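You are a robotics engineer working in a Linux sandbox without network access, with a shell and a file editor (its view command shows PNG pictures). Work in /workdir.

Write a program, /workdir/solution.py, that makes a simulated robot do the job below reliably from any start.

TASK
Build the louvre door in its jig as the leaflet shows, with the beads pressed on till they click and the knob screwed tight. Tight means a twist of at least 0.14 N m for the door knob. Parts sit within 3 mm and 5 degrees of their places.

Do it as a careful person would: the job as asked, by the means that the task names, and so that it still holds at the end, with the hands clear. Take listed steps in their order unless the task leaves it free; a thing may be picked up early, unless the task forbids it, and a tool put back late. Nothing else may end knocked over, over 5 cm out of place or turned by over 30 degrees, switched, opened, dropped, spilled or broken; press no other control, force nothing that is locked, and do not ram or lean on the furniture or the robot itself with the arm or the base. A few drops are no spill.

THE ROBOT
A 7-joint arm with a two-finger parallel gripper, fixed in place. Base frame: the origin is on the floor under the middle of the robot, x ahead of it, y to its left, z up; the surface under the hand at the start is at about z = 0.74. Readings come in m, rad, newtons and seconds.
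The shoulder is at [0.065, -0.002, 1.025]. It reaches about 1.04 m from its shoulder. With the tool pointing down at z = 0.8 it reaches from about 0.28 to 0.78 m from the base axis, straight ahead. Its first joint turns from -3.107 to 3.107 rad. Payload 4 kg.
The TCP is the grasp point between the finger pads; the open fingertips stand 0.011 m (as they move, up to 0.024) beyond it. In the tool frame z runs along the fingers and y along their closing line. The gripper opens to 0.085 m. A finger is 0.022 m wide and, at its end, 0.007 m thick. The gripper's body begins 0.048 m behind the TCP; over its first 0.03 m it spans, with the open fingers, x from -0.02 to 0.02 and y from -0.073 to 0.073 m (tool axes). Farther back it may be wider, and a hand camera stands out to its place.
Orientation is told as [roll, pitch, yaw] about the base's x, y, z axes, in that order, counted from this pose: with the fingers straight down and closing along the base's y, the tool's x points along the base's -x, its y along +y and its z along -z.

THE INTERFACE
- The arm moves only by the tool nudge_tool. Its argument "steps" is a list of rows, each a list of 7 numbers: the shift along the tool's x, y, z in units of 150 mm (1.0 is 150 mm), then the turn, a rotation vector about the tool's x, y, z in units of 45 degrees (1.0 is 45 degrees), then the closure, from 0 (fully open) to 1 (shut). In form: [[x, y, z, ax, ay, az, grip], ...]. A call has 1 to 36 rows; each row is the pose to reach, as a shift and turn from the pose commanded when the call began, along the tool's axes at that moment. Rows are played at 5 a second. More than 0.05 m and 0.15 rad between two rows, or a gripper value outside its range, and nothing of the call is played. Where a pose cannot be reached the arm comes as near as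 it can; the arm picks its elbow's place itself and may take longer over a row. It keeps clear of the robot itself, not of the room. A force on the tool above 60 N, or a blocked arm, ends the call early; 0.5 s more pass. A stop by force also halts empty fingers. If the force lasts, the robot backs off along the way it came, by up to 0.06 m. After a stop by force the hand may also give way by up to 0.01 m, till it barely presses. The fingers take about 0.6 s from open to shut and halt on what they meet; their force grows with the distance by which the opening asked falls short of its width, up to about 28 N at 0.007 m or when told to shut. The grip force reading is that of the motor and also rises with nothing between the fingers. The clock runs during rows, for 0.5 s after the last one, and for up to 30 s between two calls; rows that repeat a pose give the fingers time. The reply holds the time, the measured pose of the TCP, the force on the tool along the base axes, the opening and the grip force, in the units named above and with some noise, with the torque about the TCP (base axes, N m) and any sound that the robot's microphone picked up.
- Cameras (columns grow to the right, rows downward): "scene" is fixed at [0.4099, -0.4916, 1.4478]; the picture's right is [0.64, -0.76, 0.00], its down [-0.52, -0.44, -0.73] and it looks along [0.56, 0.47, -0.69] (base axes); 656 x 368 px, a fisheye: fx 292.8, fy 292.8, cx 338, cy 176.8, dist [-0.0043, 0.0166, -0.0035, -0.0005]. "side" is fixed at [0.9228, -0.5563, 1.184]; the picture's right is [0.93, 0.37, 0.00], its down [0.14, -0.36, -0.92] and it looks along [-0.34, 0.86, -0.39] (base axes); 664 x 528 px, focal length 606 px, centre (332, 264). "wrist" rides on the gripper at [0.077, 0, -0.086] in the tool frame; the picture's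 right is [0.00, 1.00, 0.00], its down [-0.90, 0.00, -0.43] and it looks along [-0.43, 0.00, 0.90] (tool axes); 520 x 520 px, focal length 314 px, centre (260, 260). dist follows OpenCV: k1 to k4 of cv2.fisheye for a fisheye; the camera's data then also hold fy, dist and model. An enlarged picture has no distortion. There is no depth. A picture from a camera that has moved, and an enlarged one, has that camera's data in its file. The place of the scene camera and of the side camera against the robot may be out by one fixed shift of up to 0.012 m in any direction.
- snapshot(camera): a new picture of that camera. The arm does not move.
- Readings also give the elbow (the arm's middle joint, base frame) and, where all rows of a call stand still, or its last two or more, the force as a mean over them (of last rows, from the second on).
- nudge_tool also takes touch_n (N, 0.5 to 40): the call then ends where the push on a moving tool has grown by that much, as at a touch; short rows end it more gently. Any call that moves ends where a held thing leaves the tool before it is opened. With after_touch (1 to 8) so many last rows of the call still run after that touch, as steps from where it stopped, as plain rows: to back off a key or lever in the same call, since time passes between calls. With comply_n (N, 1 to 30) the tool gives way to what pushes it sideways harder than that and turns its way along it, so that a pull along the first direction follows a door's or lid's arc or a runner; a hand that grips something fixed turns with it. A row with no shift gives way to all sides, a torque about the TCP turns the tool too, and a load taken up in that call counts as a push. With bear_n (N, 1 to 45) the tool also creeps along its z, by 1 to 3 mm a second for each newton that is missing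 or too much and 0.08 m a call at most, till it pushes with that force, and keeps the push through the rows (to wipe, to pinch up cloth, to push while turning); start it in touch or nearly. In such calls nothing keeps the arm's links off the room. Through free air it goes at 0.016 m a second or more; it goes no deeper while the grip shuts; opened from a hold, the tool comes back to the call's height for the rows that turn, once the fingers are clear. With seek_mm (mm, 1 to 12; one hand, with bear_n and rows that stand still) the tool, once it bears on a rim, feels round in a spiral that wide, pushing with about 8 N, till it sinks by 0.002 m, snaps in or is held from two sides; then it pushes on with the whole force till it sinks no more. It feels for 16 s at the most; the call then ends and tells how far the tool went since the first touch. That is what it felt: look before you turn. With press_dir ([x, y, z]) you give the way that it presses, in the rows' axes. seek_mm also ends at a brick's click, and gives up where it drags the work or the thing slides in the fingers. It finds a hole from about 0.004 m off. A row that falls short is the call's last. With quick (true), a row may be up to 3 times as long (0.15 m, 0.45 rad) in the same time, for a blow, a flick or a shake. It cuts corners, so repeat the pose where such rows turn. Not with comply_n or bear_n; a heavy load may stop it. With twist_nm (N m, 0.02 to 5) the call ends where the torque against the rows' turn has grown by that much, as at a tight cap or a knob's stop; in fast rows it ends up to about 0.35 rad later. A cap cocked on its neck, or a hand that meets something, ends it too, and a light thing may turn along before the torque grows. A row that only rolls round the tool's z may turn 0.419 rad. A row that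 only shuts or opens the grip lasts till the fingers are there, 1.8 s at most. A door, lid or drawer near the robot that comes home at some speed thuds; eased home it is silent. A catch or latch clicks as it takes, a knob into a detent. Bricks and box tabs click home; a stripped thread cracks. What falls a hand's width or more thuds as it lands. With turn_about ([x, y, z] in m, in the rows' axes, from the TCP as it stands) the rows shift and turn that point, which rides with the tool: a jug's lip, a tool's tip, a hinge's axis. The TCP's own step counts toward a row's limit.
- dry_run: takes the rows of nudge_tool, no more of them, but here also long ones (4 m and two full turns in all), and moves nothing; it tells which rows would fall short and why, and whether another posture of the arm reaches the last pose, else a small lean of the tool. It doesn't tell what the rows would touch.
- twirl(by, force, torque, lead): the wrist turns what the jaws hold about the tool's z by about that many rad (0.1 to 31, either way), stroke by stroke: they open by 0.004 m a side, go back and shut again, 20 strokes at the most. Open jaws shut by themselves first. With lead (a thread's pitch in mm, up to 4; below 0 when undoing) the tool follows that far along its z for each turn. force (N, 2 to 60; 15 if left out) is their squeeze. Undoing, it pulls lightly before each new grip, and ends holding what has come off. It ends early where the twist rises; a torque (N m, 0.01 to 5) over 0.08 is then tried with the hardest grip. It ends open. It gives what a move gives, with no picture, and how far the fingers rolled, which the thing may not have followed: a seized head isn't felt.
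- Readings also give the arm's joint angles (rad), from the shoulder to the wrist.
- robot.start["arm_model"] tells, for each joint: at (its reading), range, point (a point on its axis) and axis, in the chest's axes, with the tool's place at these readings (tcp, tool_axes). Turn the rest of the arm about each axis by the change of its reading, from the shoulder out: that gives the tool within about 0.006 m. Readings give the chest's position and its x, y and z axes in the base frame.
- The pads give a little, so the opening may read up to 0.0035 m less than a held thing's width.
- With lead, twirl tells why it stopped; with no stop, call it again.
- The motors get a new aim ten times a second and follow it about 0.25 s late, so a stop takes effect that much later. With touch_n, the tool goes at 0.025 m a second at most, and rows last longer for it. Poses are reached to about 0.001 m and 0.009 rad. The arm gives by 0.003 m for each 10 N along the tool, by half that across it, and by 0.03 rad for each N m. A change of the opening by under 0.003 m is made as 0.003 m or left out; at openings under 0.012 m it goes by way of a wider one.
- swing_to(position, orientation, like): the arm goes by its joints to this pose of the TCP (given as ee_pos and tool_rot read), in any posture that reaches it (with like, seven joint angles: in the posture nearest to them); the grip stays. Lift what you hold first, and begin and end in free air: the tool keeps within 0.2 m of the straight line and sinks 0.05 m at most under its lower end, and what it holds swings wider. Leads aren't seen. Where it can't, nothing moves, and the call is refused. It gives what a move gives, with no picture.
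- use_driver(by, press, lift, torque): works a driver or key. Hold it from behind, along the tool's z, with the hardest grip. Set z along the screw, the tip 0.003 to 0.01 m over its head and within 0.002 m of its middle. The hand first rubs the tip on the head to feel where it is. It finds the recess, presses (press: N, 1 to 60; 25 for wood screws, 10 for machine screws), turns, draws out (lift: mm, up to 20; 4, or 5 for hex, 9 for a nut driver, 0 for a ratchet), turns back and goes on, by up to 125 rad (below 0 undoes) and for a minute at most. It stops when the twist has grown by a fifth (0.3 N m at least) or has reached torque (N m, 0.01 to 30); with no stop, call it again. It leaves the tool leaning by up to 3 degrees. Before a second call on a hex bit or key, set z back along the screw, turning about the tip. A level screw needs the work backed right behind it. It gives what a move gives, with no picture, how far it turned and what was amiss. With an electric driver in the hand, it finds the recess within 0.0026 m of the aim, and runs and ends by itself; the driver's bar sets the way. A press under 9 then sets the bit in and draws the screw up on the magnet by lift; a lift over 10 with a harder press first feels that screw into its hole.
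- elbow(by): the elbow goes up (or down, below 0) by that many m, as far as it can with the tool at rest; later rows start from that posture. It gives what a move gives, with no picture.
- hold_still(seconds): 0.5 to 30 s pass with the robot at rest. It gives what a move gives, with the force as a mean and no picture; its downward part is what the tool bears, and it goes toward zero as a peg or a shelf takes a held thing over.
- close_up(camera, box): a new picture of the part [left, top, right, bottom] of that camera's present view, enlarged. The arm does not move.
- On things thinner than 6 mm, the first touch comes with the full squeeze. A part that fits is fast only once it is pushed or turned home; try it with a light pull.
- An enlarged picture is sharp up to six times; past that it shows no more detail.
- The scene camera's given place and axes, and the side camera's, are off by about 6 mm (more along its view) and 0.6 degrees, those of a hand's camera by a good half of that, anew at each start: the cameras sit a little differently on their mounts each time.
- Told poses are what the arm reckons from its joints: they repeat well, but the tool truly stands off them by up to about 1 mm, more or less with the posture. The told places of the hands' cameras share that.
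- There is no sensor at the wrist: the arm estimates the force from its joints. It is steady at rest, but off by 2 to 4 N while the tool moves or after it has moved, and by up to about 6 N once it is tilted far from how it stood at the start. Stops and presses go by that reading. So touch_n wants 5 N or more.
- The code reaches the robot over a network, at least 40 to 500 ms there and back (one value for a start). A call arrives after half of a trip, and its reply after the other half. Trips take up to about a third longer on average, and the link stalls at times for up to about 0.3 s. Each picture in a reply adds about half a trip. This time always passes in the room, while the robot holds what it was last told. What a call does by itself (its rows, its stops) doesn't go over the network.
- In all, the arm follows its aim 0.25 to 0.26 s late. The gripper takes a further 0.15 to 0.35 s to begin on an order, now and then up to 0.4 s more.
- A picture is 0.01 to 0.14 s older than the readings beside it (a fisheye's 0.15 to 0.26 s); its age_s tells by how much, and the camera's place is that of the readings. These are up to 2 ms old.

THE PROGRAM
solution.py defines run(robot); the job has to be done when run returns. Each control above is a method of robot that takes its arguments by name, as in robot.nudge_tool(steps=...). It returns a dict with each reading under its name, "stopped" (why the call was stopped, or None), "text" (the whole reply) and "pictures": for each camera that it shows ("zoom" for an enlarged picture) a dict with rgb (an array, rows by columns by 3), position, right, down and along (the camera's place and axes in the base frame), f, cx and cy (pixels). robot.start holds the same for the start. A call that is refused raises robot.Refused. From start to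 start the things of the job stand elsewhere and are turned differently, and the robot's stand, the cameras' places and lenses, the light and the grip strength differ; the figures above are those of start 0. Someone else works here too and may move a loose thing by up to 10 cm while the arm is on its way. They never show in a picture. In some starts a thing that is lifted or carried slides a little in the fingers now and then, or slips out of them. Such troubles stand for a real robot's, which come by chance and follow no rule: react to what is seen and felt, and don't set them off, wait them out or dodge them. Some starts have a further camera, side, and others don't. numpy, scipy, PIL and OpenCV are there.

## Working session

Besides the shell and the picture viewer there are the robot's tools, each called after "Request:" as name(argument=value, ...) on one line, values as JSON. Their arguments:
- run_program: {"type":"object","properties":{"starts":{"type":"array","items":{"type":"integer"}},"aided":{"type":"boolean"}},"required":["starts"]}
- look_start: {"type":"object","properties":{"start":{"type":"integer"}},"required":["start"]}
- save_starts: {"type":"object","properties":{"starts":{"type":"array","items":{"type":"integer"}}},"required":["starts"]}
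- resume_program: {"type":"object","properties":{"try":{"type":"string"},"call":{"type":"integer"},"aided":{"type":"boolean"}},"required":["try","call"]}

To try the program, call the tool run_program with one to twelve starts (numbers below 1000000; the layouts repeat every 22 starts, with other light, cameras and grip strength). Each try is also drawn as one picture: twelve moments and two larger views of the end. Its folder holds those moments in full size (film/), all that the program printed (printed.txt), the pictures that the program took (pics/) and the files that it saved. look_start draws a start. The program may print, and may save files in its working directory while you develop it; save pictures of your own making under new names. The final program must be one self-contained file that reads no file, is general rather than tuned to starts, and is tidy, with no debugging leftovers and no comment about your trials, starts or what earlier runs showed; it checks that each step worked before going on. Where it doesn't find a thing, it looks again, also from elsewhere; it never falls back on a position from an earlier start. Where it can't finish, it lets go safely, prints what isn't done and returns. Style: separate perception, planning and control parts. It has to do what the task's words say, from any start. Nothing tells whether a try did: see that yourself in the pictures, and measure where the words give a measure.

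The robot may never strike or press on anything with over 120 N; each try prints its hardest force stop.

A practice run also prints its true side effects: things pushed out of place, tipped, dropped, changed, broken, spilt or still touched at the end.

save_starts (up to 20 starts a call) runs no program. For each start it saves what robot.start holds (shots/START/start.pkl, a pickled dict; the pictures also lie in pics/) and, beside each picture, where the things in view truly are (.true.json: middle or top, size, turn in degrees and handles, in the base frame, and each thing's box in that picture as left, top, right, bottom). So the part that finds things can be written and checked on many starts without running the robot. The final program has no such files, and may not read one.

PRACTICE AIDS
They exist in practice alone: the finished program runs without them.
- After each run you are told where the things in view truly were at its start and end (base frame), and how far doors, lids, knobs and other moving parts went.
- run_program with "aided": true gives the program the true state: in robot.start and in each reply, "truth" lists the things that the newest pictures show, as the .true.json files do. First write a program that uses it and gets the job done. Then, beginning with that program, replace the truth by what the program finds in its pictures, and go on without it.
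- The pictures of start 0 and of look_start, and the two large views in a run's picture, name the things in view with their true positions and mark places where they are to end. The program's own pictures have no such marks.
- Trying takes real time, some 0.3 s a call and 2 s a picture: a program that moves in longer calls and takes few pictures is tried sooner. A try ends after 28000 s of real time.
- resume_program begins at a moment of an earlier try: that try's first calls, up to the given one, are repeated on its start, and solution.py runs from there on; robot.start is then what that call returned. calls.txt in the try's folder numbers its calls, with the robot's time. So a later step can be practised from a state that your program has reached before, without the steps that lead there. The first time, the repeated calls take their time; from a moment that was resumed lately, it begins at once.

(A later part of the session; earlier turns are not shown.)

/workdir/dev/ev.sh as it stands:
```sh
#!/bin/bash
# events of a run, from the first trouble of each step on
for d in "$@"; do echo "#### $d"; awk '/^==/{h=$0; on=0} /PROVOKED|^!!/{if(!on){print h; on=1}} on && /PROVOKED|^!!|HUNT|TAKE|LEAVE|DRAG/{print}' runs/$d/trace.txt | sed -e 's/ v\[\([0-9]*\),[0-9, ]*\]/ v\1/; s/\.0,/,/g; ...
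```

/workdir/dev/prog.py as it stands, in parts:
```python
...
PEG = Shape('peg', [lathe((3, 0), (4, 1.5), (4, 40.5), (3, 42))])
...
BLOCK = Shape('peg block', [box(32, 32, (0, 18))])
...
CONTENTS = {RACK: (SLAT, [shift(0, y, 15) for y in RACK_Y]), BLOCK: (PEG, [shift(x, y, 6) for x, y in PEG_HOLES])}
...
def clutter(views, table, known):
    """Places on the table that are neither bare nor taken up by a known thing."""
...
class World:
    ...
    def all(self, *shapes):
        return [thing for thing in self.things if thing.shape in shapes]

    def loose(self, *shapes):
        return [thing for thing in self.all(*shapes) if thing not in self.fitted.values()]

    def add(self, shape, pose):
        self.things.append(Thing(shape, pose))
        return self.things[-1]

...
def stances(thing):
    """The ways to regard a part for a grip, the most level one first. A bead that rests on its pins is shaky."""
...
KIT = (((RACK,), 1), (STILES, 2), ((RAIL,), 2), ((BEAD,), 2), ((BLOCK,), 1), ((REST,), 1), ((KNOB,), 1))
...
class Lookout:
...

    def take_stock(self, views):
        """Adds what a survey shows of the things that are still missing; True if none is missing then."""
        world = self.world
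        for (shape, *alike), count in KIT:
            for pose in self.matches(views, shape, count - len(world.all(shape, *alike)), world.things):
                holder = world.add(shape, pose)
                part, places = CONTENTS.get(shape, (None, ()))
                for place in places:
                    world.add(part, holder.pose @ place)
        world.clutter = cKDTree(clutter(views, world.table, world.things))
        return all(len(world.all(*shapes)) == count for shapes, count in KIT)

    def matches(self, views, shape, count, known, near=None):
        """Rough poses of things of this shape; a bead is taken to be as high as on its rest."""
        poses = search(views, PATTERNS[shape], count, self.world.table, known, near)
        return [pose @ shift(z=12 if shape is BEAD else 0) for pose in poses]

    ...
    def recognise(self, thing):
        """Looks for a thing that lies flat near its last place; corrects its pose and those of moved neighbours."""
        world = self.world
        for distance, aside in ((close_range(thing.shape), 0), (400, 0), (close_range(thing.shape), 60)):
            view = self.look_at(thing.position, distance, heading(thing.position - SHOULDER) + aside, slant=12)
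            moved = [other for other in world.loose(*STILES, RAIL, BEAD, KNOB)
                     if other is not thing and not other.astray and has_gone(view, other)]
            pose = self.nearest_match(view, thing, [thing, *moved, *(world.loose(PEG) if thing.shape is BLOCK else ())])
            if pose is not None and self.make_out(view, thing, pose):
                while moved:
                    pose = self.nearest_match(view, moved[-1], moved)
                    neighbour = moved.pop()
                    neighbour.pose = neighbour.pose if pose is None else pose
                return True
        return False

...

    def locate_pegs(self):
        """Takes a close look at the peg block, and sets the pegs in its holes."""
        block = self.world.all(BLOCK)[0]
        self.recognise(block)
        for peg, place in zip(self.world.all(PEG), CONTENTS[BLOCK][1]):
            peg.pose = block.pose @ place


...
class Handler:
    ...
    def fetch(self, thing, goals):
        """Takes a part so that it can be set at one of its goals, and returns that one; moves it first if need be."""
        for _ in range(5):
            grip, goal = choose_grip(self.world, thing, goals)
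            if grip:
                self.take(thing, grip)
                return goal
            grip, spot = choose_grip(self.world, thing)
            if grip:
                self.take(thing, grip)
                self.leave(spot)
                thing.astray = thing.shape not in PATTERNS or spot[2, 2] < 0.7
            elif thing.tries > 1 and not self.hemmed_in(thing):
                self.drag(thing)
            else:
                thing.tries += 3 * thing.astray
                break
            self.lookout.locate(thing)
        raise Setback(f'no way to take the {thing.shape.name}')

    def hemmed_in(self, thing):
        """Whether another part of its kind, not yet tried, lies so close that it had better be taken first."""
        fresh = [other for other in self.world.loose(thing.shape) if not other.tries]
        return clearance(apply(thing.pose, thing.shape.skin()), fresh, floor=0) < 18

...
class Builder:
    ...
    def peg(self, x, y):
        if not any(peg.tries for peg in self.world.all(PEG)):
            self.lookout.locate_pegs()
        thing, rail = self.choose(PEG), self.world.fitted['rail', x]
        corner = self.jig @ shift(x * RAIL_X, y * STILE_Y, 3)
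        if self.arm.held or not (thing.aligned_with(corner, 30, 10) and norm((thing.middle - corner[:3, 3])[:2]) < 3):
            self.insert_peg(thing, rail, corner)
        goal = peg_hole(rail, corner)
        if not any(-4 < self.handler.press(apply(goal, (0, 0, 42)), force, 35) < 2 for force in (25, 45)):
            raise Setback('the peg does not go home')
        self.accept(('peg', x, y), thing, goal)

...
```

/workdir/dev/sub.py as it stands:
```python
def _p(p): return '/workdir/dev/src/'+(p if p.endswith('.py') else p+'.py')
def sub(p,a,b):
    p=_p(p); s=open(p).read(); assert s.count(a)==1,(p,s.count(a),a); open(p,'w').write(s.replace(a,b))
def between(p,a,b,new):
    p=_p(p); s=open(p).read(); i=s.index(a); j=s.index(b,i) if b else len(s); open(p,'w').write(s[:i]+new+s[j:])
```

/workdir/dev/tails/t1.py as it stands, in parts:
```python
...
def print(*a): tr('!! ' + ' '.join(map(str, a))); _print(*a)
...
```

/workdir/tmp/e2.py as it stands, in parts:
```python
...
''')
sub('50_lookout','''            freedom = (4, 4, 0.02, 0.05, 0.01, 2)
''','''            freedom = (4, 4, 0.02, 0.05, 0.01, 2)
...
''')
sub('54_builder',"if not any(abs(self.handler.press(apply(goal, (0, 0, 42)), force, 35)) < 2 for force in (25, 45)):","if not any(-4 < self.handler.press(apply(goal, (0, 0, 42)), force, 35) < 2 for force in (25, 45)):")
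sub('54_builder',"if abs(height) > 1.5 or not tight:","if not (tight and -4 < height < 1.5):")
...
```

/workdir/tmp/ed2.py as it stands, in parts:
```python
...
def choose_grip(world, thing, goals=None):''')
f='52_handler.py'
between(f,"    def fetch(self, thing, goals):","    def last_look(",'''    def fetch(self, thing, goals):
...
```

Request:
run_program(starts=[129,135,136,137,138,139,140,141,142,143,144,145], aided=true)

```text
start 129: the program ran to its end; ended at 1270 s after 462 calls; force stops 0; side effects: none; picture: runs/033_start129/film.png
truly, at the start (base frame, m): knob stile middle [0.516, 0.365, 0.761], turned 16.0 degrees; plain stile middle [0.58, 0.154, 0.755], turned 10.0 degrees; door rail middle [0.678, -0.495, 0.755], turned 154.0 degrees; door rail middle [0.43, 0.252, 0.755], turned -90.0 degrees; walnut peg middle [0.587, 0.278, 0.767], turned 180.0 degrees; walnut peg middle [0.587, 0.242, 0.767], turned 180.0 degrees; walnut peg middle [0.623, 0.278, 0.767], turned 180.0 degrees; walnut peg middle [0.623, 0.242, 0.767], turned 180.0 degrees; louvre slat middle [0.39, -0.391, 0.77], turned -90.0 degrees; louvre slat middle [0.39, -0.417, 0.77], turned -90.0 degrees; louvre slat middle [0.39, -0.443, 0.77], turned -90.0 degrees; louvre slat middle [0.39, -0.469, 0.77], turned -90.0 degrees; louvre slat middle [0.39, -0.495, 0.77], turned -90.0 degrees; louvre slat middle [0.39, -0.521, 0.77], turned -90.0 degrees; louvre slat middle [0.39, -0.547, 0.77], turned -90.0 degrees; louvre slat middle [0.39, -0.573, 0.77], turned -90.0 degrees
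truly, at the end (base frame, m): knob stile middle [0.397, -0.15, 0.773], turned -90.0 degrees; plain stile middle [0.573, -0.15, 0.767], turned -90.0 degrees; door rail middle [0.485, -0.297, 0.767], turned 90.0 degrees; door rail middle [0.485, -0.003, 0.767], turned -90.0 degrees; walnut peg middle [0.397, -0.297, 0.773], turned 91.0 degrees; walnut peg middle [0.397, -0.003, 0.773], turned 135.0 degrees; walnut peg middle [0.573, -0.297, 0.773], turned 89.0 degrees; walnut peg middle [0.573, -0.003, 0.773], turned 135.0 degrees; louvre slat middle [0.485, -0.043, 0.768], turned -90.0 degrees; louvre slat middle [0.485, -0.069, 0.768], turned -90.0 degrees; louvre slat middle [0.485, -0.095, 0.768], turned -90.0 degrees; louvre slat middle [0.485, -0.121, 0.768], turned -90.0 degrees; louvre slat middle [0.485, -0.147, 0.768], turned -90.0 degrees; louvre slat middle [0.485, -0.173, 0.768], turned -90.0 degrees; louvre slat middle [0.485, -0.199, 0.768], turned -90.0 degrees; louvre slat middle [0.485, -0.225, 0.768], turned -90.0 degrees
The door is built.

start 135: the program ran to its end; ended at 1157 s after 465 calls; force stops 0; side effects: none; picture: runs/033_start135/film.png
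truly, at the start (base frame, m): knob stile middle [0.527, 0.098, 0.761], turned -4.0 degrees; plain stile middle [0.532, 0.179, 0.755], turned -1.0 degrees; door rail middle [0.74, -0.48, 0.755], turned 172.0 degrees; door rail middle [0.43, 0.336, 0.755], turned 47.0 degrees; walnut peg middle [0.587, 0.278, 0.767], turned 180.0 degrees; walnut peg middle [0.587, 0.242, 0.767], turned 180.0 degrees; walnut peg middle [0.623, 0.278, 0.767], turned 180.0 degrees; walnut peg middle [0.623, 0.242, 0.767], turned 180.0 degrees; louvre slat middle [0.39, -0.391, 0.77], turned -90.0 degrees; louvre slat middle [0.39, -0.417, 0.77], turned -90.0 degrees; louvre slat middle [0.39, -0.443, 0.77], turned -90.0 degrees; louvre slat middle [0.39, -0.469, 0.77], turned -90.0 degrees; louvre slat middle [0.39, -0.495, 0.77], turned -90.0 degrees; louvre slat middle [0.39, -0.521, 0.77], turned -90.0 degrees; louvre slat middle [0.39, -0.547, 0.77], turned -90.0 degrees; louvre slat middle [0.39, -0.573, 0.77], turned -90.0 degrees
truly, at the end (base frame, m): knob stile middle [0.397, -0.15, 0.773], turned -90.0 degrees; plain stile middle [0.573, -0.15, 0.767], turned -90.0 degrees; door rail middle [0.485, -0.298, 0.767], turned -90.0 degrees; door rail middle [0.485, -0.003, 0.767], turned 90.0 degrees; walnut peg middle [0.397, -0.297, 0.773], turned 87.0 degrees; walnut peg middle [0.397, -0.003, 0.773], turned 135.0 degrees; walnut peg middle [0.573, -0.297, 0.773], turned 90.0 degrees; walnut peg middle [0.574, -0.003, 0.773], turned 135.0 degrees; louvre slat middle [0.486, -0.044, 0.768], turned -90.0 degrees; louvre slat middle [0.485, -0.07, 0.768], turned -90.0 degrees; louvre slat middle [0.485, -0.096, 0.768], turned -90.0 degrees; louvre slat middle [0.485, -0.122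, 0.768], turned -90.0 degrees; louvre slat middle [0.485, -0.148, 0.768], turned -90.0 degrees; louvre slat middle [0.485, -0.174, 0.768], turned -90.0 degrees; louvre slat middle [0.485, -0.2, 0.768], turned -90.0 degrees; louvre slat middle [0.485, -0.226, 0.768], turned -90.0 degrees
The door is built.

start 136: the program ran to its end; ended at 1302 s after 516 calls; force stops 0; side effects: none; picture: runs/033_start136/film.png
truly, at the start (base frame, m): knob stile middle [0.749, 0.148, 0.761], turned -1.0 degrees; plain stile middle [0.653, 0.228, 0.755], turned -178.0 degrees; door rail middle [0.689, -0.459, 0.755], turned 38.0 degrees; door rail middle [0.402, 0.354, 0.755], turned -127.0 degrees; walnut peg middle [0.587, 0.328, 0.767], turned 180.0 degrees; walnut peg middle [0.587, 0.292, 0.767], turned 180.0 degrees; walnut peg middle [0.623, 0.328, 0.767], turned 180.0 degrees; walnut peg middle [0.623, 0.292, 0.767], turned 180.0 degrees; louvre slat middle [0.39, -0.341, 0.77], turned -90.0 degrees; louvre slat middle [0.39, -0.367, 0.77], turned -90.0 degrees; louvre slat middle [0.39, -0.393, 0.77], turned -90.0 degrees; louvre slat middle [0.39, -0.419, 0.77], turned -90.0 degrees; louvre slat middle [0.39, -0.445, 0.77], turned -90.0 degrees; louvre slat middle [0.39, -0.471, 0.77], turned -90.0 degrees; louvre slat middle [0.39, -0.497, 0.77], turned -90.0 degrees; louvre slat middle [0.39, -0.523, 0.77], turned -90.0 degrees
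truly, at the end (base frame, m): knob stile middle [0.397, -0.1, 0.773], turned -90.0 degrees; plain stile middle [0.573, -0.1, 0.767], turned -90.0 degrees; door rail middle [0.485, -0.247, 0.767], turned 90.0 degrees; door rail middle [0.485, 0.047, 0.767], turned -90.0 degrees; walnut peg middle [0.397, -0.247, 0.773], turned 92.0 degrees; walnut peg middle [0.397, 0.047, 0.773], turned 135.0 degrees; walnut peg middle [0.573, -0.247, 0.773], turned 89.0 degrees; walnut peg middle [0.573, 0.048, 0.773], turned 135.0 degrees; louvre slat middle [0.485, 0.007, 0.768], turned -90.0 degrees; louvre slat middle [0.485, -0.019, 0.768], turned -90.0 degrees; louvre slat middle [0.485, -0.045, 0.768], turned -90.0 degrees; louvre slat middle [0.485, -0.071, 0.768], turned -90.0 degrees; louvre slat middle [0.485, -0.097, 0.768], turned -90.0 degrees; louvre slat middle [0.485, -0.123, 0.768], turned -90.0 degrees; louvre slat middle [0.485, -0.149, 0.768], turned -90.0 degrees; louvre slat middle [0.485, -0.175, 0.768], turned -90.0 degrees
knob: the knob has slipped out of the fingers
The door is built.

start 137: the program ran to its end; ended at 1258 s after 463 calls; force stops 0; side effects: none; picture: runs/033_start137/film.png
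truly, at the start (base frame, m): knob stile middle [0.474, 0.05, 0.761], turned 3.0 degrees; plain stile middle [0.468, 0.122, 0.755], turned -1.0 degrees; door rail middle [0.714, -0.536, 0.755], turned 122.0 degrees; door rail middle [0.381, 0.279, 0.755], turned 16.0 degrees; walnut peg middle [0.587, 0.228, 0.767], turned 180.0 degrees; walnut peg middle [0.587, 0.192, 0.767], turned 180.0 degrees; walnut peg middle [0.623, 0.228, 0.767], turned 180.0 degrees; walnut peg middle [0.623, 0.192, 0.767], turned 180.0 degrees; louvre slat middle [0.39, -0.441, 0.77], turned -90.0 degrees; louvre slat middle [0.39, -0.467, 0.77], turned -90.0 degrees; louvre slat middle [0.39, -0.493, 0.77], turned -90.0 degrees; louvre slat middle [0.39, -0.519, 0.77], turned -90.0 degrees; louvre slat middle [0.39, -0.545, 0.77], turned -90.0 degrees; louvre slat middle [0.39, -0.571, 0.77], turned -90.0 degrees; louvre slat middle [0.39, -0.597, 0.77], turned -90.0 degrees; louvre slat middle [0.39, -0.623, 0.77], turned -90.0 degrees
truly, at the end (base frame, m): knob stile middle [0.397, -0.2, 0.773], turned -90.0 degrees; plain stile middle [0.573, -0.2, 0.767], turned -90.0 degrees; door rail middle [0.484, -0.347, 0.767], turned 90.0 degrees; door rail middle [0.484, -0.053, 0.767], turned -90.0 degrees; walnut peg middle [0.573, -0.053, 0.773], turned 135.0 degrees; walnut peg middle [0.397, -0.053, 0.773], turned -180.0 degrees; walnut peg middle [0.573, -0.347, 0.773], turned 135.0 degrees; walnut peg middle [0.397, -0.347, 0.773], turned 135.0 degrees; louvre slat middle [0.485, -0.093, 0.768], turned -90.0 degrees; louvre slat middle [0.485, -0.119, 0.768], turned -90.0 degrees; louvre slat middle [0.484, -0.145, 0.768], turned -90.0 degrees; louvre slat middle [0.485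, -0.171, 0.768], turned -90.0 degrees; louvre slat middle [0.486, -0.197, 0.768], turned -90.0 degrees; louvre slat middle [0.485, -0.223, 0.768], turned -90.0 degrees; louvre slat middle [0.484, -0.249, 0.768], turned -90.0 degrees; louvre slat middle [0.485, -0.275, 0.768], turned -90.0 degrees
The door is built.

start 138: the program ran to its end; ended at 1237 s after 477 calls; force stops 0; side effects: none; picture: runs/033_start138/film.png
truly, at the start (base frame, m): knob stile middle [0.3, 0.449, 0.761], turned 47.0 degrees; plain stile middle [0.252, 0.5, 0.755], turned 45.0 degrees; door rail middle [0.925, 0.099, 0.755], turned -151.0 degrees; door rail middle [0.113, 0.542, 0.755], turned 156.0 degrees; walnut peg middle [0.254, 0.647, 0.767], turned -135.0 degrees; walnut peg middle [0.279, 0.622, 0.767], turned -135.0 degrees; walnut peg middle [0.279, 0.673, 0.767], turned -135.0 degrees; walnut peg middle [0.305, 0.647, 0.767], turned -135.0 degrees; louvre slat middle [0.588, 0.035, 0.77], turned -45.0 degrees; louvre slat middle [0.606, 0.016, 0.77], turned -45.0 degrees; louvre slat middle [0.624, -0.002, 0.77], turned -45.0 degrees; louvre slat middle [0.643, -0.02, 0.77], turned -45.0 degrees; louvre slat middle [0.661, -0.039, 0.77], turned -45.0 degrees; louvre slat middle [0.68, -0.057, 0.77], turned -45.0 degrees; louvre slat middle [0.698, -0.076, 0.77], turned -45.0 degrees; louvre slat middle [0.716, -0.094, 0.77], turned -45.0 degrees
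truly, at the end (base frame, m): knob stile middle [0.422, 0.21, 0.773], turned -45.0 degrees; plain stile middle [0.547, 0.335, 0.767], turned -45.0 degrees; door rail middle [0.588, 0.168, 0.767], turned -45.0 degrees; door rail middle [0.38, 0.376, 0.767], turned 135.0 degrees; walnut peg middle [0.442, 0.439, 0.773], turned -180.0 degrees; walnut peg middle [0.318, 0.314, 0.773], turned -180.0 degrees; walnut peg middle [0.65, 0.231, 0.773], turned 135.0 degrees; walnut peg middle [0.526, 0.106, 0.773], turned 135.0 degrees; louvre slat middle [0.409, 0.348, 0.768], turned -45.0 degrees; louvre slat middle [0.428, 0.33, 0.768], turned -45.0 degrees; louvre slat middle [0.446, 0.311, 0.768], turned -45.0 degrees; louvre slat middle [0.464, 0.292, 0.768], turned -45.0 degrees; louvre slat middle [0.483, 0.275, 0.768], turned -45.0 degrees; louvre slat middle [0.501, 0.256, 0.768], turned -45.0 degrees; louvre slat middle [0.519, 0.238, 0.768], turned -45.0 degrees; louvre slat middle [0.538, 0.219, 0.768], turned -45.0 degrees
right rail: the rail is no longer where it was
The door is built.

start 139: the program ran to its end; ended at 1576 s after 536 calls; force stops 0; side effects: none; picture: runs/033_start139/film.png
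truly, at the start (base frame, m): knob stile middle [0.37, 0.437, 0.761], turned -139.0 degrees; plain stile middle [0.288, 0.465, 0.755], turned 45.0 degrees; door rail middle [0.944, 0.129, 0.755], turned 56.0 degrees; door rail middle [0.16, 0.57, 0.755], turned -124.0 degrees; walnut peg middle [0.289, 0.612, 0.767], turned -135.0 degrees; walnut peg middle [0.315, 0.586, 0.767], turned -135.0 degrees; walnut peg middle [0.315, 0.637, 0.767], turned -135.0 degrees; walnut peg middle [0.34, 0.612, 0.767], turned -135.0 degrees; louvre slat middle [0.623, -0.001, 0.77], turned -45.0 degrees; louvre slat middle [0.641, -0.019, 0.77], turned -45.0 degrees; louvre slat middle [0.66, -0.037, 0.77], turned -45.0 degrees; louvre slat middle [0.678, -0.056, 0.77], turned -45.0 degrees; louvre slat middle [0.697, -0.074, 0.77], turned -45.0 degrees; louvre slat middle [0.715, -0.092, 0.77], turned -45.0 degrees; louvre slat middle [0.733, -0.111, 0.77], turned -45.0 degrees; louvre slat middle [0.752, -0.129, 0.77], turned -45.0 degrees
truly, at the end (base frame, m): knob stile middle [0.457, 0.175, 0.773], turned -45.0 degrees; plain stile middle [0.582, 0.3, 0.767], turned -45.0 degrees; door rail middle [0.623, 0.133, 0.767], turned 135.0 degrees; door rail middle [0.415, 0.341, 0.767], turned 135.0 degrees; walnut peg middle [0.478, 0.403, 0.773], turned -180.0 degrees; walnut peg middle [0.353, 0.278, 0.773], turned -90.0 degrees; walnut peg middle [0.686, 0.195, 0.773], turned 137.0 degrees; walnut peg middle [0.561, 0.071, 0.773], turned -180.0 degrees; louvre slat middle [0.444, 0.313, 0.768], turned -45.0 degrees; louvre slat middle [0.463, 0.294, 0.768], turned -45.0 degrees; louvre slat middle [0.481, 0.276, 0.768], turned -45.0 degrees; louvre slat middle [0.499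, 0.257, 0.768], turned -45.0 degrees; louvre slat middle [0.518, 0.239, 0.768], turned -45.0 degrees; louvre slat middle [0.536, 0.221, 0.768], turned -45.0 degrees; louvre slat middle [0.555, 0.202, 0.768], turned -45.0 degrees; louvre slat middle [0.573, 0.184, 0.768], turned -45.0 degrees
near bead: the bead has slipped out of the fingers
near bead: the bead has slipped out of the fingers
The door is built.

start 140: the program ran to its end; ended at 1180 s after 478 calls; force stops 0; side effects: none; picture: runs/033_start140/film.png
truly, at the start (base frame, m): knob stile middle [0.337, 0.497, 0.761], turned 45.0 degrees; plain stile middle [0.277, 0.535, 0.755], turned 44.0 degrees; door rail middle [0.943, 0.255, 0.755], turned 114.0 degrees; door rail middle [0.193, 0.714, 0.755], turned -64.0 degrees; walnut peg middle [0.289, 0.682, 0.767], turned -135.0 degrees; walnut peg middle [0.315, 0.657, 0.767], turned -135.0 degrees; walnut peg middle [0.315, 0.708, 0.767], turned -135.0 degrees; walnut peg middle [0.34, 0.682, 0.767], turned -135.0 degrees; louvre slat middle [0.623, 0.07, 0.77], turned -45.0 degrees; louvre slat middle [0.641, 0.052, 0.77], turned -45.0 degrees; louvre slat middle [0.66, 0.033, 0.77], turned -45.0 degrees; louvre slat middle [0.678, 0.015, 0.77], turned -45.0 degrees; louvre slat middle [0.697, -0.004, 0.77], turned -45.0 degrees; louvre slat middle [0.715, -0.022, 0.77], turned -45.0 degrees; louvre slat middle [0.733, -0.04, 0.77], turned -45.0 degrees; louvre slat middle [0.752, -0.059, 0.77], turned -45.0 degrees
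truly, at the end (base frame, m): knob stile middle [0.457, 0.245, 0.773], turned -45.0 degrees; plain stile middle [0.582, 0.37, 0.767], turned -45.0 degrees; door rail middle [0.623, 0.203, 0.767], turned 135.0 degrees; door rail middle [0.415, 0.411, 0.767], turned -45.0 degrees; walnut peg middle [0.478, 0.474, 0.773], turned 180.0 degrees; walnut peg middle [0.353, 0.349, 0.773], turned 180.0 degrees; walnut peg middle [0.686, 0.266, 0.773], turned -180.0 degrees; walnut peg middle [0.561, 0.141, 0.773], turned 140.0 degrees; louvre slat middle [0.444, 0.383, 0.768], turned -45.0 degrees; louvre slat middle [0.463, 0.365, 0.768], turned -45.0 degrees; louvre slat middle [0.481, 0.346, 0.768], turned -45.0 degrees; louvre slat middle [0.499, 0.328, 0.768], turned -45.0 degrees; louvre slat middle [0.518, 0.31, 0.768], turned -45.0 degrees; louvre slat middle [0.536, 0.291, 0.768], turned -45.0 degrees; louvre slat middle [0.555, 0.273, 0.768], turned -45.0 degrees; louvre slat middle [0.573, 0.254, 0.768], turned -45.0 degrees
The door is built.

start 141: the program ran to its end; ended at 1492 s after 548 calls; force stops 0; side effects: none; picture: runs/033_start141/film.png
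truly, at the start (base frame, m): knob stile middle [0.337, 0.471, 0.761], turned -136.0 degrees; plain stile middle [0.281, 0.521, 0.755], turned 44.0 degrees; door rail middle [0.87, 0.15, 0.755], turned 44.0 degrees; door rail middle [0.16, 0.633, 0.755], turned -119.0 degrees; walnut peg middle [0.289, 0.682, 0.767], turned -135.0 degrees; walnut peg middle [0.315, 0.657, 0.767], turned -135.0 degrees; walnut peg middle [0.315, 0.708, 0.767], turned -135.0 degrees; walnut peg middle [0.34, 0.682, 0.767], turned -135.0 degrees; louvre slat middle [0.623, 0.07, 0.77], turned -45.0 degrees; louvre slat middle [0.641, 0.052, 0.77], turned -45.0 degrees; louvre slat middle [0.66, 0.033, 0.77], turned -45.0 degrees; louvre slat middle [0.678, 0.015, 0.77], turned -45.0 degrees; louvre slat middle [0.697, -0.004, 0.77], turned -45.0 degrees; louvre slat middle [0.715, -0.022, 0.77], turned -45.0 degrees; louvre slat middle [0.733, -0.04, 0.77], turned -45.0 degrees; louvre slat middle [0.752, -0.059, 0.77], turned -45.0 degrees
truly, at the end (base frame, m): knob stile middle [0.457, 0.245, 0.773], turned -45.0 degrees; plain stile middle [0.582, 0.37, 0.767], turned -45.0 degrees; door rail middle [0.623, 0.203, 0.767], turned -45.0 degrees; door rail middle [0.415, 0.411, 0.767], turned 135.0 degrees; walnut peg middle [0.478, 0.474, 0.773], turned -180.0 degrees; walnut peg middle [0.353, 0.349, 0.773], turned 180.0 degrees; walnut peg middle [0.686, 0.266, 0.773], turned -180.0 degrees; walnut peg middle [0.561, 0.141, 0.773], turned 137.0 degrees; louvre slat middle [0.444, 0.383, 0.768], turned -45.0 degrees; louvre slat middle [0.463, 0.365, 0.768], turned -45.0 degrees; louvre slat middle [0.481, 0.346, 0.768], turned -45.0 degrees; louvre slat middle [0.499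, 0.327, 0.768], turned -45.0 degrees; louvre slat middle [0.517, 0.309, 0.768], turned -45.0 degrees; louvre slat middle [0.591, 0.236, 0.768], turned 135.0 degrees; louvre slat middle [0.536, 0.291, 0.768], turned -45.0 degrees; louvre slat middle [0.555, 0.273, 0.768], turned -45.0 degrees
slat 5: the slat has slipped out of the fingers
slat 6: the slat has slipped out of the fingers
slat 6: the slat does not sit as it should in the fingers
The door is built.

start 142: the program ran to its end; ended at 1267 s after 487 calls; force stops 0; side effects: none; picture: runs/033_start142/film.png
truly, at the start (base frame, m): knob stile middle [0.223, 0.508, 0.761], turned 40.0 degrees; plain stile middle [0.182, 0.571, 0.755], turned 45.0 degrees; door rail middle [0.823, 0.227, 0.755], turned 51.0 degrees; door rail middle [0.06, 0.656, 0.755], turned -95.0 degrees; walnut peg middle [0.183, 0.718, 0.767], turned -135.0 degrees; walnut peg middle [0.208, 0.692, 0.767], turned -135.0 degrees; walnut peg middle [0.208, 0.743, 0.767], turned -135.0 degrees; walnut peg middle [0.234, 0.718, 0.767], turned -135.0 degrees; louvre slat middle [0.517, 0.105, 0.77], turned -45.0 degrees; louvre slat middle [0.535, 0.087, 0.77], turned -45.0 degrees; louvre slat middle [0.554, 0.069, 0.77], turned -45.0 degrees; louvre slat middle [0.572, 0.05, 0.77], turned -45.0 degrees; louvre slat middle [0.59, 0.032, 0.77], turned -45.0 degrees; louvre slat middle [0.609, 0.014, 0.77], turned -45.0 degrees; louvre slat middle [0.627, -0.005, 0.77], turned -45.0 degrees; louvre slat middle [0.646, -0.023, 0.77], turned -45.0 degrees
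truly, at the end (base frame, m): knob stile middle [0.351, 0.281, 0.773], turned -45.0 degrees; plain stile middle [0.476, 0.406, 0.767], turned -45.0 degrees; door rail middle [0.518, 0.239, 0.767], turned -45.0 degrees; door rail middle [0.31, 0.448, 0.767], turned 135.0 degrees; walnut peg middle [0.455, 0.177, 0.773], turned 180.0 degrees; walnut peg middle [0.248, 0.385, 0.773], turned -180.0 degrees; walnut peg middle [0.58, 0.301, 0.773], turned -180.0 degrees; walnut peg middle [0.372, 0.509, 0.773], turned 180.0 degrees; louvre slat middle [0.339, 0.419, 0.768], turned -45.0 degrees; louvre slat middle [0.356, 0.4, 0.768], turned -45.0 degrees; louvre slat middle [0.375, 0.382, 0.768], turned -45.0 degrees; louvre slat middle [0.393, 0.363, 0.768], turned -45.0 degrees; louvre slat middle [0.412, 0.345, 0.768], turned -45.0 degrees; louvre slat middle [0.43, 0.327, 0.768], turned -45.0 degrees; louvre slat middle [0.448, 0.308, 0.768], turned -45.0 degrees; louvre slat middle [0.466, 0.289, 0.768], turned -45.0 degrees
left rail: the rail has slipped out of the fingers
The door is built.

start 143: the program ran to its end; ended at 1316 s after 499 calls; force stops 0; side effects: none; picture: runs/033_start143/film.png
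truly, at the start (base frame, m): knob stile middle [0.328, 0.39, 0.761], turned 50.0 degrees; plain stile middle [0.306, 0.494, 0.755], turned 40.0 degrees; door rail middle [0.962, 0.032, 0.755], turned -135.0 degrees; door rail middle [0.143, 0.498, 0.755], turned -62.0 degrees; walnut peg middle [0.289, 0.612, 0.767], turned -135.0 degrees; walnut peg middle [0.315, 0.586, 0.767], turned -135.0 degrees; walnut peg middle [0.315, 0.637, 0.767], turned -135.0 degrees; walnut peg middle [0.34, 0.612, 0.767], turned -135.0 degrees; louvre slat middle [0.623, -0.001, 0.77], turned -45.0 degrees; louvre slat middle [0.641, -0.019, 0.77], turned -45.0 degrees; louvre slat middle [0.66, -0.037, 0.77], turned -45.0 degrees; louvre slat middle [0.678, -0.056, 0.77], turned -45.0 degrees; louvre slat middle [0.697, -0.074, 0.77], turned -45.0 degrees; louvre slat middle [0.715, -0.092, 0.77], turned -45.0 degrees; louvre slat middle [0.733, -0.111, 0.77], turned -45.0 degrees; louvre slat middle [0.752, -0.129, 0.77], turned -45.0 degrees
truly, at the end (base frame, m): knob stile middle [0.457, 0.175, 0.773], turned -45.0 degrees; plain stile middle [0.582, 0.3, 0.767], turned -45.0 degrees; door rail middle [0.624, 0.133, 0.767], turned -45.0 degrees; door rail middle [0.416, 0.342, 0.767], turned -45.0 degrees; walnut peg middle [0.478, 0.404, 0.773], turned -180.0 degrees; walnut peg middle [0.353, 0.279, 0.773], turned -131.0 degrees; walnut peg middle [0.686, 0.195, 0.773], turned 128.0 degrees; walnut peg middle [0.562, 0.071, 0.773], turned -180.0 degrees; louvre slat middle [0.445, 0.313, 0.768], turned -45.0 degrees; louvre slat middle [0.463, 0.294, 0.768], turned -45.0 degrees; louvre slat middle [0.481, 0.275, 0.768], turned -45.0 degrees; louvre slat middle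 [0.499, 0.257, 0.768], turned -45.0 degrees; louvre slat middle [0.518, 0.239, 0.768], turned -45.0 degrees; louvre slat middle [0.536, 0.22, 0.768], turned -45.0 degrees; louvre slat middle [0.554, 0.202, 0.768], turned -45.0 degrees; louvre slat middle [0.573, 0.184, 0.768], turned -45.0 degrees
first stile: the knob stile is no longer where it was
The door is built.

start 144: the program ran to its end; ended at 1205 s after 473 calls; force stops 0; side effects: none; picture: runs/033_start144/film.png
truly, at the start (base frame, m): knob stile middle [0.393, 0.525, 0.761], turned 46.0 degrees; plain stile middle [0.309, 0.534, 0.755], turned 46.0 degrees; door rail middle [1.016, 0.275, 0.755], turned 73.0 degrees; door rail middle [0.158, 0.61, 0.755], turned 54.0 degrees; walnut peg middle [0.289, 0.682, 0.767], turned -135.0 degrees; walnut peg middle [0.315, 0.657, 0.767], turned -135.0 degrees; walnut peg middle [0.315, 0.708, 0.767], turned -135.0 degrees; walnut peg middle [0.34, 0.682, 0.767], turned -135.0 degrees; louvre slat middle [0.623, 0.07, 0.77], turned -45.0 degrees; louvre slat middle [0.641, 0.052, 0.77], turned -45.0 degrees; louvre slat middle [0.66, 0.033, 0.77], turned -45.0 degrees; louvre slat middle [0.678, 0.015, 0.77], turned -45.0 degrees; louvre slat middle [0.697, -0.003, 0.77], turned -45.0 degrees; louvre slat middle [0.715, -0.022, 0.77], turned -45.0 degrees; louvre slat middle [0.733, -0.04, 0.77], turned -45.0 degrees; louvre slat middle [0.752, -0.059, 0.77], turned -45.0 degrees
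truly, at the end (base frame, m): knob stile middle [0.457, 0.246, 0.773], turned -45.0 degrees; plain stile middle [0.582, 0.37, 0.767], turned -45.0 degrees; door rail middle [0.624, 0.204, 0.767], turned 135.0 degrees; door rail middle [0.416, 0.412, 0.767], turned -45.0 degrees; walnut peg middle [0.478, 0.474, 0.773], turned -180.0 degrees; walnut peg middle [0.353, 0.35, 0.773], turned -180.0 degrees; walnut peg middle [0.686, 0.266, 0.773], turned -180.0 degrees; walnut peg middle [0.561, 0.141, 0.773], turned 136.0 degrees; louvre slat middle [0.445, 0.383, 0.768], turned -45.0 degrees; louvre slat middle [0.463, 0.365, 0.768], turned -45.0 degrees; louvre slat middle [0.481, 0.346, 0.768], turned -45.0 degrees; louvre slat middle [0.499, 0.328, 0.768], turned -45.0 degrees; louvre slat middle [0.518, 0.309, 0.768], turned -45.0 degrees; louvre slat middle [0.536, 0.291, 0.768], turned -45.0 degrees; louvre slat middle [0.555, 0.273, 0.768], turned -45.0 degrees; louvre slat middle [0.573, 0.254, 0.768], turned -45.0 degrees
The door is built.

start 145: the program ran to its end; ended at 1223 s after 480 calls; force stops 0; side effects: none; picture: runs/033_start145/film.png
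truly, at the start (base frame, m): knob stile middle [0.284, 0.437, 0.761], turned 44.0 degrees; plain stile middle [0.251, 0.514, 0.755], turned 45.0 degrees; door rail middle [0.879, 0.105, 0.755], turned 33.0 degrees; door rail middle [0.097, 0.613, 0.755], turned 112.0 degrees; walnut peg middle [0.254, 0.647, 0.767], turned -135.0 degrees; walnut peg middle [0.279, 0.622, 0.767], turned -135.0 degrees; walnut peg middle [0.279, 0.673, 0.767], turned -135.0 degrees; walnut peg middle [0.305, 0.647, 0.767], turned -135.0 degrees; louvre slat middle [0.588, 0.035, 0.77], turned -45.0 degrees; louvre slat middle [0.606, 0.016, 0.77], turned -45.0 degrees; louvre slat middle [0.624, -0.002, 0.77], turned -45.0 degrees; louvre slat middle [0.643, -0.02, 0.77], turned -45.0 degrees; louvre slat middle [0.661, -0.039, 0.77], turned -45.0 degrees; louvre slat middle [0.68, -0.057, 0.77], turned -45.0 degrees; louvre slat middle [0.698, -0.076, 0.77], turned -45.0 degrees; louvre slat middle [0.716, -0.094, 0.77], turned -45.0 degrees
truly, at the end (base frame, m): knob stile middle [0.422, 0.21, 0.773], turned -45.0 degrees; plain stile middle [0.547, 0.335, 0.767], turned -45.0 degrees; door rail middle [0.589, 0.168, 0.767], turned -45.0 degrees; door rail middle [0.38, 0.377, 0.767], turned 135.0 degrees; walnut peg middle [0.443, 0.438, 0.773], turned -180.0 degrees; walnut peg middle [0.318, 0.314, 0.773], turned -180.0 degrees; walnut peg middle [0.651, 0.231, 0.773], turned 135.0 degrees; walnut peg middle [0.526, 0.106, 0.773], turned 139.0 degrees; louvre slat middle [0.409, 0.348, 0.768], turned -45.0 degrees; louvre slat middle [0.428, 0.33, 0.768], turned -45.0 degrees; louvre slat middle [0.446, 0.311, 0.768], turned -45.0 degrees; louvre slat middle [0.464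, 0.292, 0.768], turned -45.0 degrees; louvre slat middle [0.483, 0.275, 0.768], turned -45.0 degrees; louvre slat middle [0.501, 0.256, 0.768], turned -45.0 degrees; louvre slat middle [0.519, 0.237, 0.768], turned -45.0 degrees; louvre slat middle [0.537, 0.219, 0.768], turned -45.0 degrees
The door is built.
```

```bash
cd /workdir && ls runs/033_start141 runs/033_start141/film | head -40; python3 -c "
import cv2; print(cv2.imread('runs/033_start141/film.png').shape)"; cat runs/033_start141/printed.txt; tail -3 runs/033_start141/calls.txt; for r in 136 138 139 141 142 143; do dev/ev.sh 033_start$r; done
```

```text
runs/033_start141:
calls.txt
ckpt.pkl
film
film.png
log.pkl
pics
printed.txt
solution.py
trace.txt

runs/033_start141/film:
00_0s.png
01_40s.png
02_106s.png
03_152s.png
04_221s.png
05_354s.png
06_488s.png
07_756s.png
08_892s.png
09_1044s.png
10_1339s.png
11_1492s.png
(1000, 1280, 3)
slat 5: the slat has slipped out of the fingers
slat 6: the slat has slipped out of the fingers
slat 6: the slat does not sit as it should in the fingers
The door is built.
546 1486.0 s nudge_tool
547 1491.1 s nudge_tool
548 1491.5 s snapshot
#### 033_start136
== 19 knob
!! knob: the knob SLIP
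 HUNT0 knob v98 m=1.16 sc=0.22 at=[-56. 206.9 -0.1] up=[0.97 -0. 0.23] yaw=156
 HUNT1 knob v102 m=0.99 sc=0.17 at=[-65.1 210.2 4.1] up=[0.99 -0. -0.13] yaw=-24
 TAKE knob at=[-56. 206.9 -0.1] up=[0.97 -0. 0.23] yaw=156 (0, 7, 10, 180, 30, 0, 0) w=31.8
 LEAVE at=[-275.2 189.7 3.8] up=[0. 0. 1.] yaw=88
 TAKE knob at=[-273.7 189.9 3.8] up=[-0. 0. 1.] yaw=88 (0, 10, 20, 315, 0, 0, 0) w=31.8
== 21 clearing off
!! The door is built.
#### 033_start138
== 3 right rail
!! right rail: the rail is no longer where it was
 TAKE rail at=[519.6 167.5 2.7] up=[0. -0. 1.] yaw=163 (0, 6, 20, 180, -20, -24, 12) w=42.0
 LEAVE at=[-491.8 18.5 2.9] up=[0. 0. 1.] yaw=-53
 TAKE rail at=[-491.8 21.7 2.9] up=[-0. -0. 1.] yaw=121 (0, 14, 20, 0, 0, 0, 0) w=42.0
== 21 clearing off
!! The door is built.
#### 033_start139
== 18 near bead
!! near bead: the bead SLIP
 HUNT0 bead v96 m=1.29 sc=0.42 at=[548.2 -51.9 -1.7] up=[0. -0.14 0.99] yaw=79
 TAKE bead at=[548.2 -51.9 -1.7] up=[0. -0.14 0.99] yaw=79 (-50, 3, 16, 0, -10, -8, 0) w=24.9
 LEAVE at=[344.3 46.7 11.4] up=[0. -0.14 0.99] yaw=0
!! near bead: the bead SLIP
 HUNT1 bead v105 m=1.28 sc=0.38 at=[372.1 37.6 5.8] up=[0.05 -0.01 1. ] yaw=-173
 TAKE bead at=[372.1 37.6 5.8] up=[0.05 -0.01 1. ] yaw=-173 (28, 1.5, 16, 180, -10, 0, 0) w=24.0
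== 21 clearing off
!! The door is built.
#### 033_start141
== 12 slat 5
!! slat 5: the slat SLIP
 HUNT0 slat v68 m=1.35 sc=0.40 at=[309.7 -72.5 25.9] up=[-0. -0.02 -1. ] yaw=-88
 TAKE slat at=[309.7 -72.5 25.9] up=[-0. -0.02 -1. ] yaw=-88 (0, 21, 9, 180, 0, 0, 0) w=6.0
== 13 slat 6
!! slat 6: the slat SLIP
 HUNT1 slat v80 m=1.43 sc=0.45 at=[312.6 -70.5 14.9] up=[0. 1. -0.03] yaw=93
 TAKE slat at=[312.6 -70.5 14.9] up=[0. 1. -0.03] yaw=93 (0, 0.7, 14, 0, 0, 0, 0) w=30.0
!! slat 6: the slat does not sit as it should in the fingers
== 21 clearing off
!! The door is built.
#### 033_start142
== 2 left rail
!! left rail: the rail SLIP
 HUNT0 rail v31 m=1.64 sc=0.41 at=[-400.4 -14.7 3.6] up=[-0. -0. 1.] yaw=-160
 TAKE rail at=[-400.4 -14.7 3.6] up=[-0. -0. 1.] yaw=-160 (0, 14, 20, 0, 0, 0, 0) w=42.0
== 21 clearing off
!! The door is built.
#### 033_start143
== 0 first stile
!! first stile: the knob stile is no longer where it was
 TAKE plain stile at=[-333. 31.3 3.3] up=[-0. -0. 1.] yaw=85 (0, 14, 12, 0, 0, 0, 0) w=44.0
== 21 clearing off
!! The door is built.
```

```bash
cd /workdir && cat > dev/ends.py <<'EOF'
import sys,glob,cv2,numpy as np
# last wrist picture of each try of a run
ims=[]
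for d in sorted(glob.glob(f'/workdir/runs/{sys.argv[1]}_*')):
    p=sorted(glob.glob(d+'/pics/*wrist*.png'))
    if not p: print('no pics',d); continue
    im=cv2.imread(p[-1]); im=cv2.resize(im[40:440,10:510],(500,400)); cv2.putText(im,d.split('_')[-1],(5,20),0,.7,(0,0,255),2); ims.append(im)
while len(ims)%4: ims.append(0*ims[0])
cv2.imwrite('/workdir/tmp/a.png',np.vstack([np.hstack(ims[k:k+4]) for k in range(0,len(ims),4)]))
EOF
ls runs/033_start141/pics | tail -4; ls runs/033_start141/pics | wc -l; python3 dev/ends.py 033; du -sh runs; df -h /workdir | tail -1
```

```text
582_zoom.json
582_zoom.png
608_wrist.json
608_wrist.png
246
12G	runs
/dev/vda        252G   14G   68G  17% /
```

View /workdir/tmp/a.png

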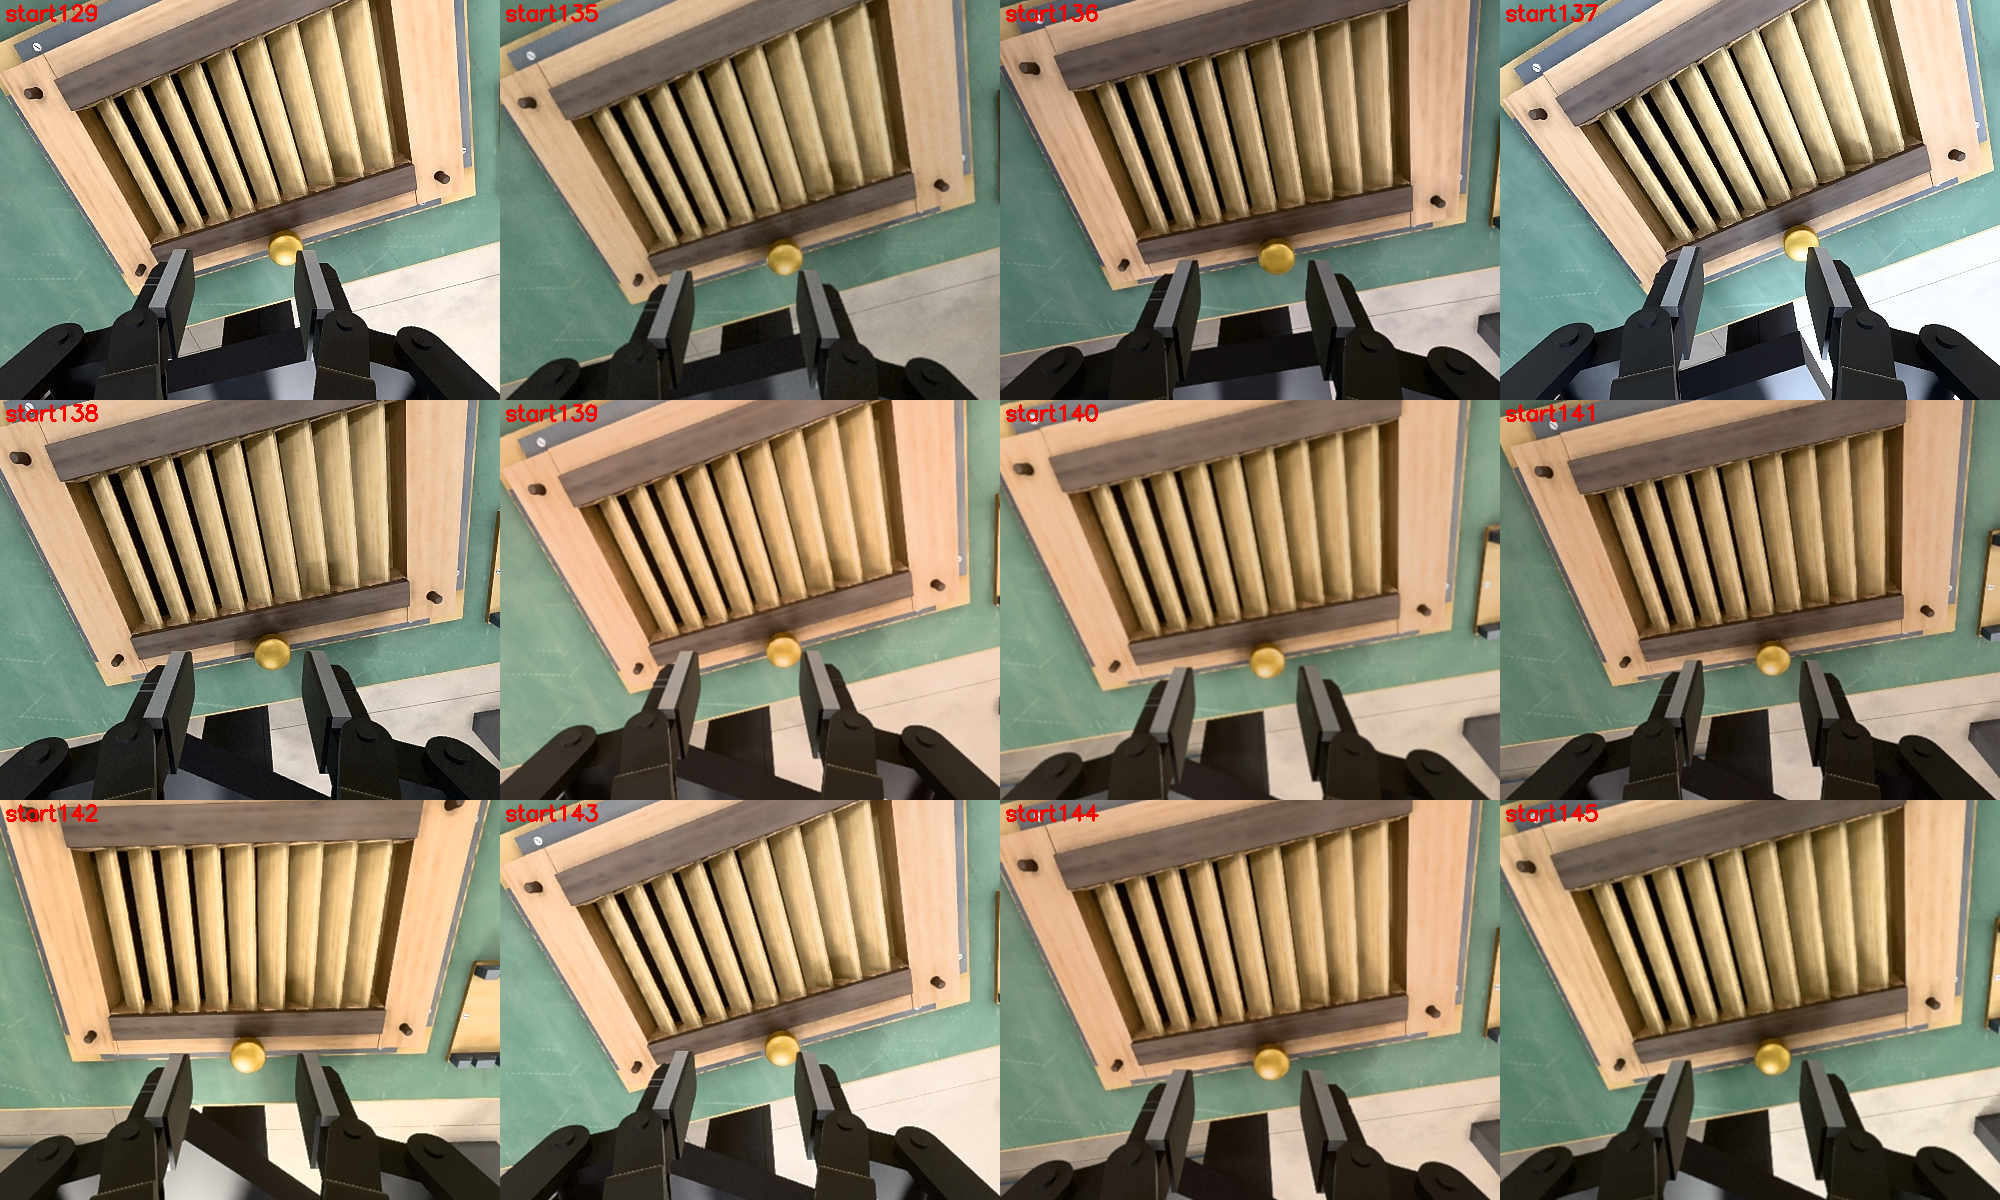

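```bash
cd /workdir && cp -r dev/src tmp/src_033 && cat > tmp/e3.py <<'EOF'
import sys; sys.path.insert(0,'dev')
from sub import *
between('50_lookout',"    def take_stock(self, views):","    def matches(",'''    def take_stock(self, views):
        """Adds what a survey shows of the things that are still missing; True if none is missing then."""
        world, found = self.world, []
        for (shape, *alike), count in KIT:
            missing = count - len(world.all(shape, *alike))
            found += [world.add(shape, pose) for pose in self.matches(views, shape, missing, world.things)]
        for holder in found:
            part, places = CONTENTS.get(holder.shape, (None, ()))
            if part is PEG:
                self.recognise(holder)
            for place in places:
                world.add(part, holder.pose @ place)
        world.clutter = cKDTree(clutter(views, world.table, world.things))
        return all(len(world.all(*shapes)) == count for shapes, count in KIT)

''')
between('50_lookout',"\n    def locate_pegs(self):",None,'')
sub('50_lookout',"[thing, *moved, *(world.loose(PEG) if thing.shape is BLOCK else ())]","[thing, *moved]")
sub('54_builder','''        if not any(peg.tries for peg in self.world.all(PEG)):
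            self.lookout.locate_pegs()
''','')
sub('52_handler',"elif thing.tries > 1 and not self.hemmed_in(thing):","elif thing.tries > 1 and stances(thing) and not self.hemmed_in(thing):")
EOF
python3 tmp/e3.py; cat dev/tails/drop.py dev/tails/x6.py; ls dev/tails
```

```text
# practice only: lets go of a carried part after a random way
RNG = [None]; BUDGET = [None]; WANT = [lambda name: None]
_play0 = Arm.play
def _play(s, poses, rest=1, **o):
    poses = list(poses)
    if s.held and BUDGET[0] is not None and 'bear_n' not in o:
        prev = s.aim
        for k, p in enumerate(poses):
            BUDGET[0] -= norm(p[:3, 3] - prev[:3, 3]); prev = p
            if BUDGET[0] < 0:
                BUDGET[0] = None; lost, s.held = s.held, None
                go = (poses + [poses[-1]] * 4)[:k + 4]
                if k > 24: _play0(s, go[:k - 8], 0, **o); go = go[k - 8:]; k = 8
                if 'touch_n' in o: go = go[:k + 1] + [go[k]] * 3
                rows = s.rows(go); c = float(np.clip(1 - (s.gap + 5) / FULL_GAP, 0, 1))
                for r in rows[max(k - 1, 0):]: r[6] = c
                s.call('nudge_tool', steps=rows, **o); s.aim = s.pose; s.closure = c
                at = apply(s.pose, lost.position)
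                s.line(shift(z=12) @ s.aim)
                tr(f'  PROVOKED {lost.shape.name} at {apply(inv(B[0].jig), at).round()}')
                raise Dropped(lost.shape.name, at)
    return _play0(s, poses, rest, **o)
Arm.play = _play
_take1 = Handler.take
def _take_d(s, thing, grip):
    if RNG[0] is None: RNG[0] = np.random.default_rng(int(abs(s.arm.pose[:3, 3]).sum() * 1000) % 100000)
    BUDGET[0] = WANT[0](thing.shape.name)
    return _take1(s, thing, grip)
Handler.take = _take_d
ODDS = {'knob stile': .1, 'plain stile': .1, 'rail': .15, 'peg': .25, 'slat': .22, 'bead': .4, 'knob': .8}
WAYS = {'slat': (45, 240), 'bead': (20, 300), 'knob': (25, 400)}
DONE = set(); ATTEMPTS = 5; BEGAN = [0]
def _want(name):
    if STEP[0] in DONE: return None
    DONE.add(STEP[0])
    return RNG[0].uniform(*WAYS.get(name, (25, 350))) if RNG[0].random() < ODDS[name] else None
WANT[0] = _want
def _att6(s, name, *a):
    BEGAN[0] = CALLS[0]
    return _att(s, name, *a)
Builder.attempt = _att6
_call6 = Arm.call
def _capped(s, *a, **k):
    if CALLS[0] - BEGAN[0] > 420: raise RuntimeError('too many calls')
    return _call6(s, *a, **k)
Arm.call = _capped
def print(*a): tr('!! ' + ' '.join(map(str, a))); (_print(*a) if ':' not in a[0] or a[0].startswith('Not') else None)
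cal0.py
drop.py
log.py
small.py
survey0.py
t1.py
trace.py
x1.py
x2.py
x4.py
x5.py
x6.py
x7.py
```

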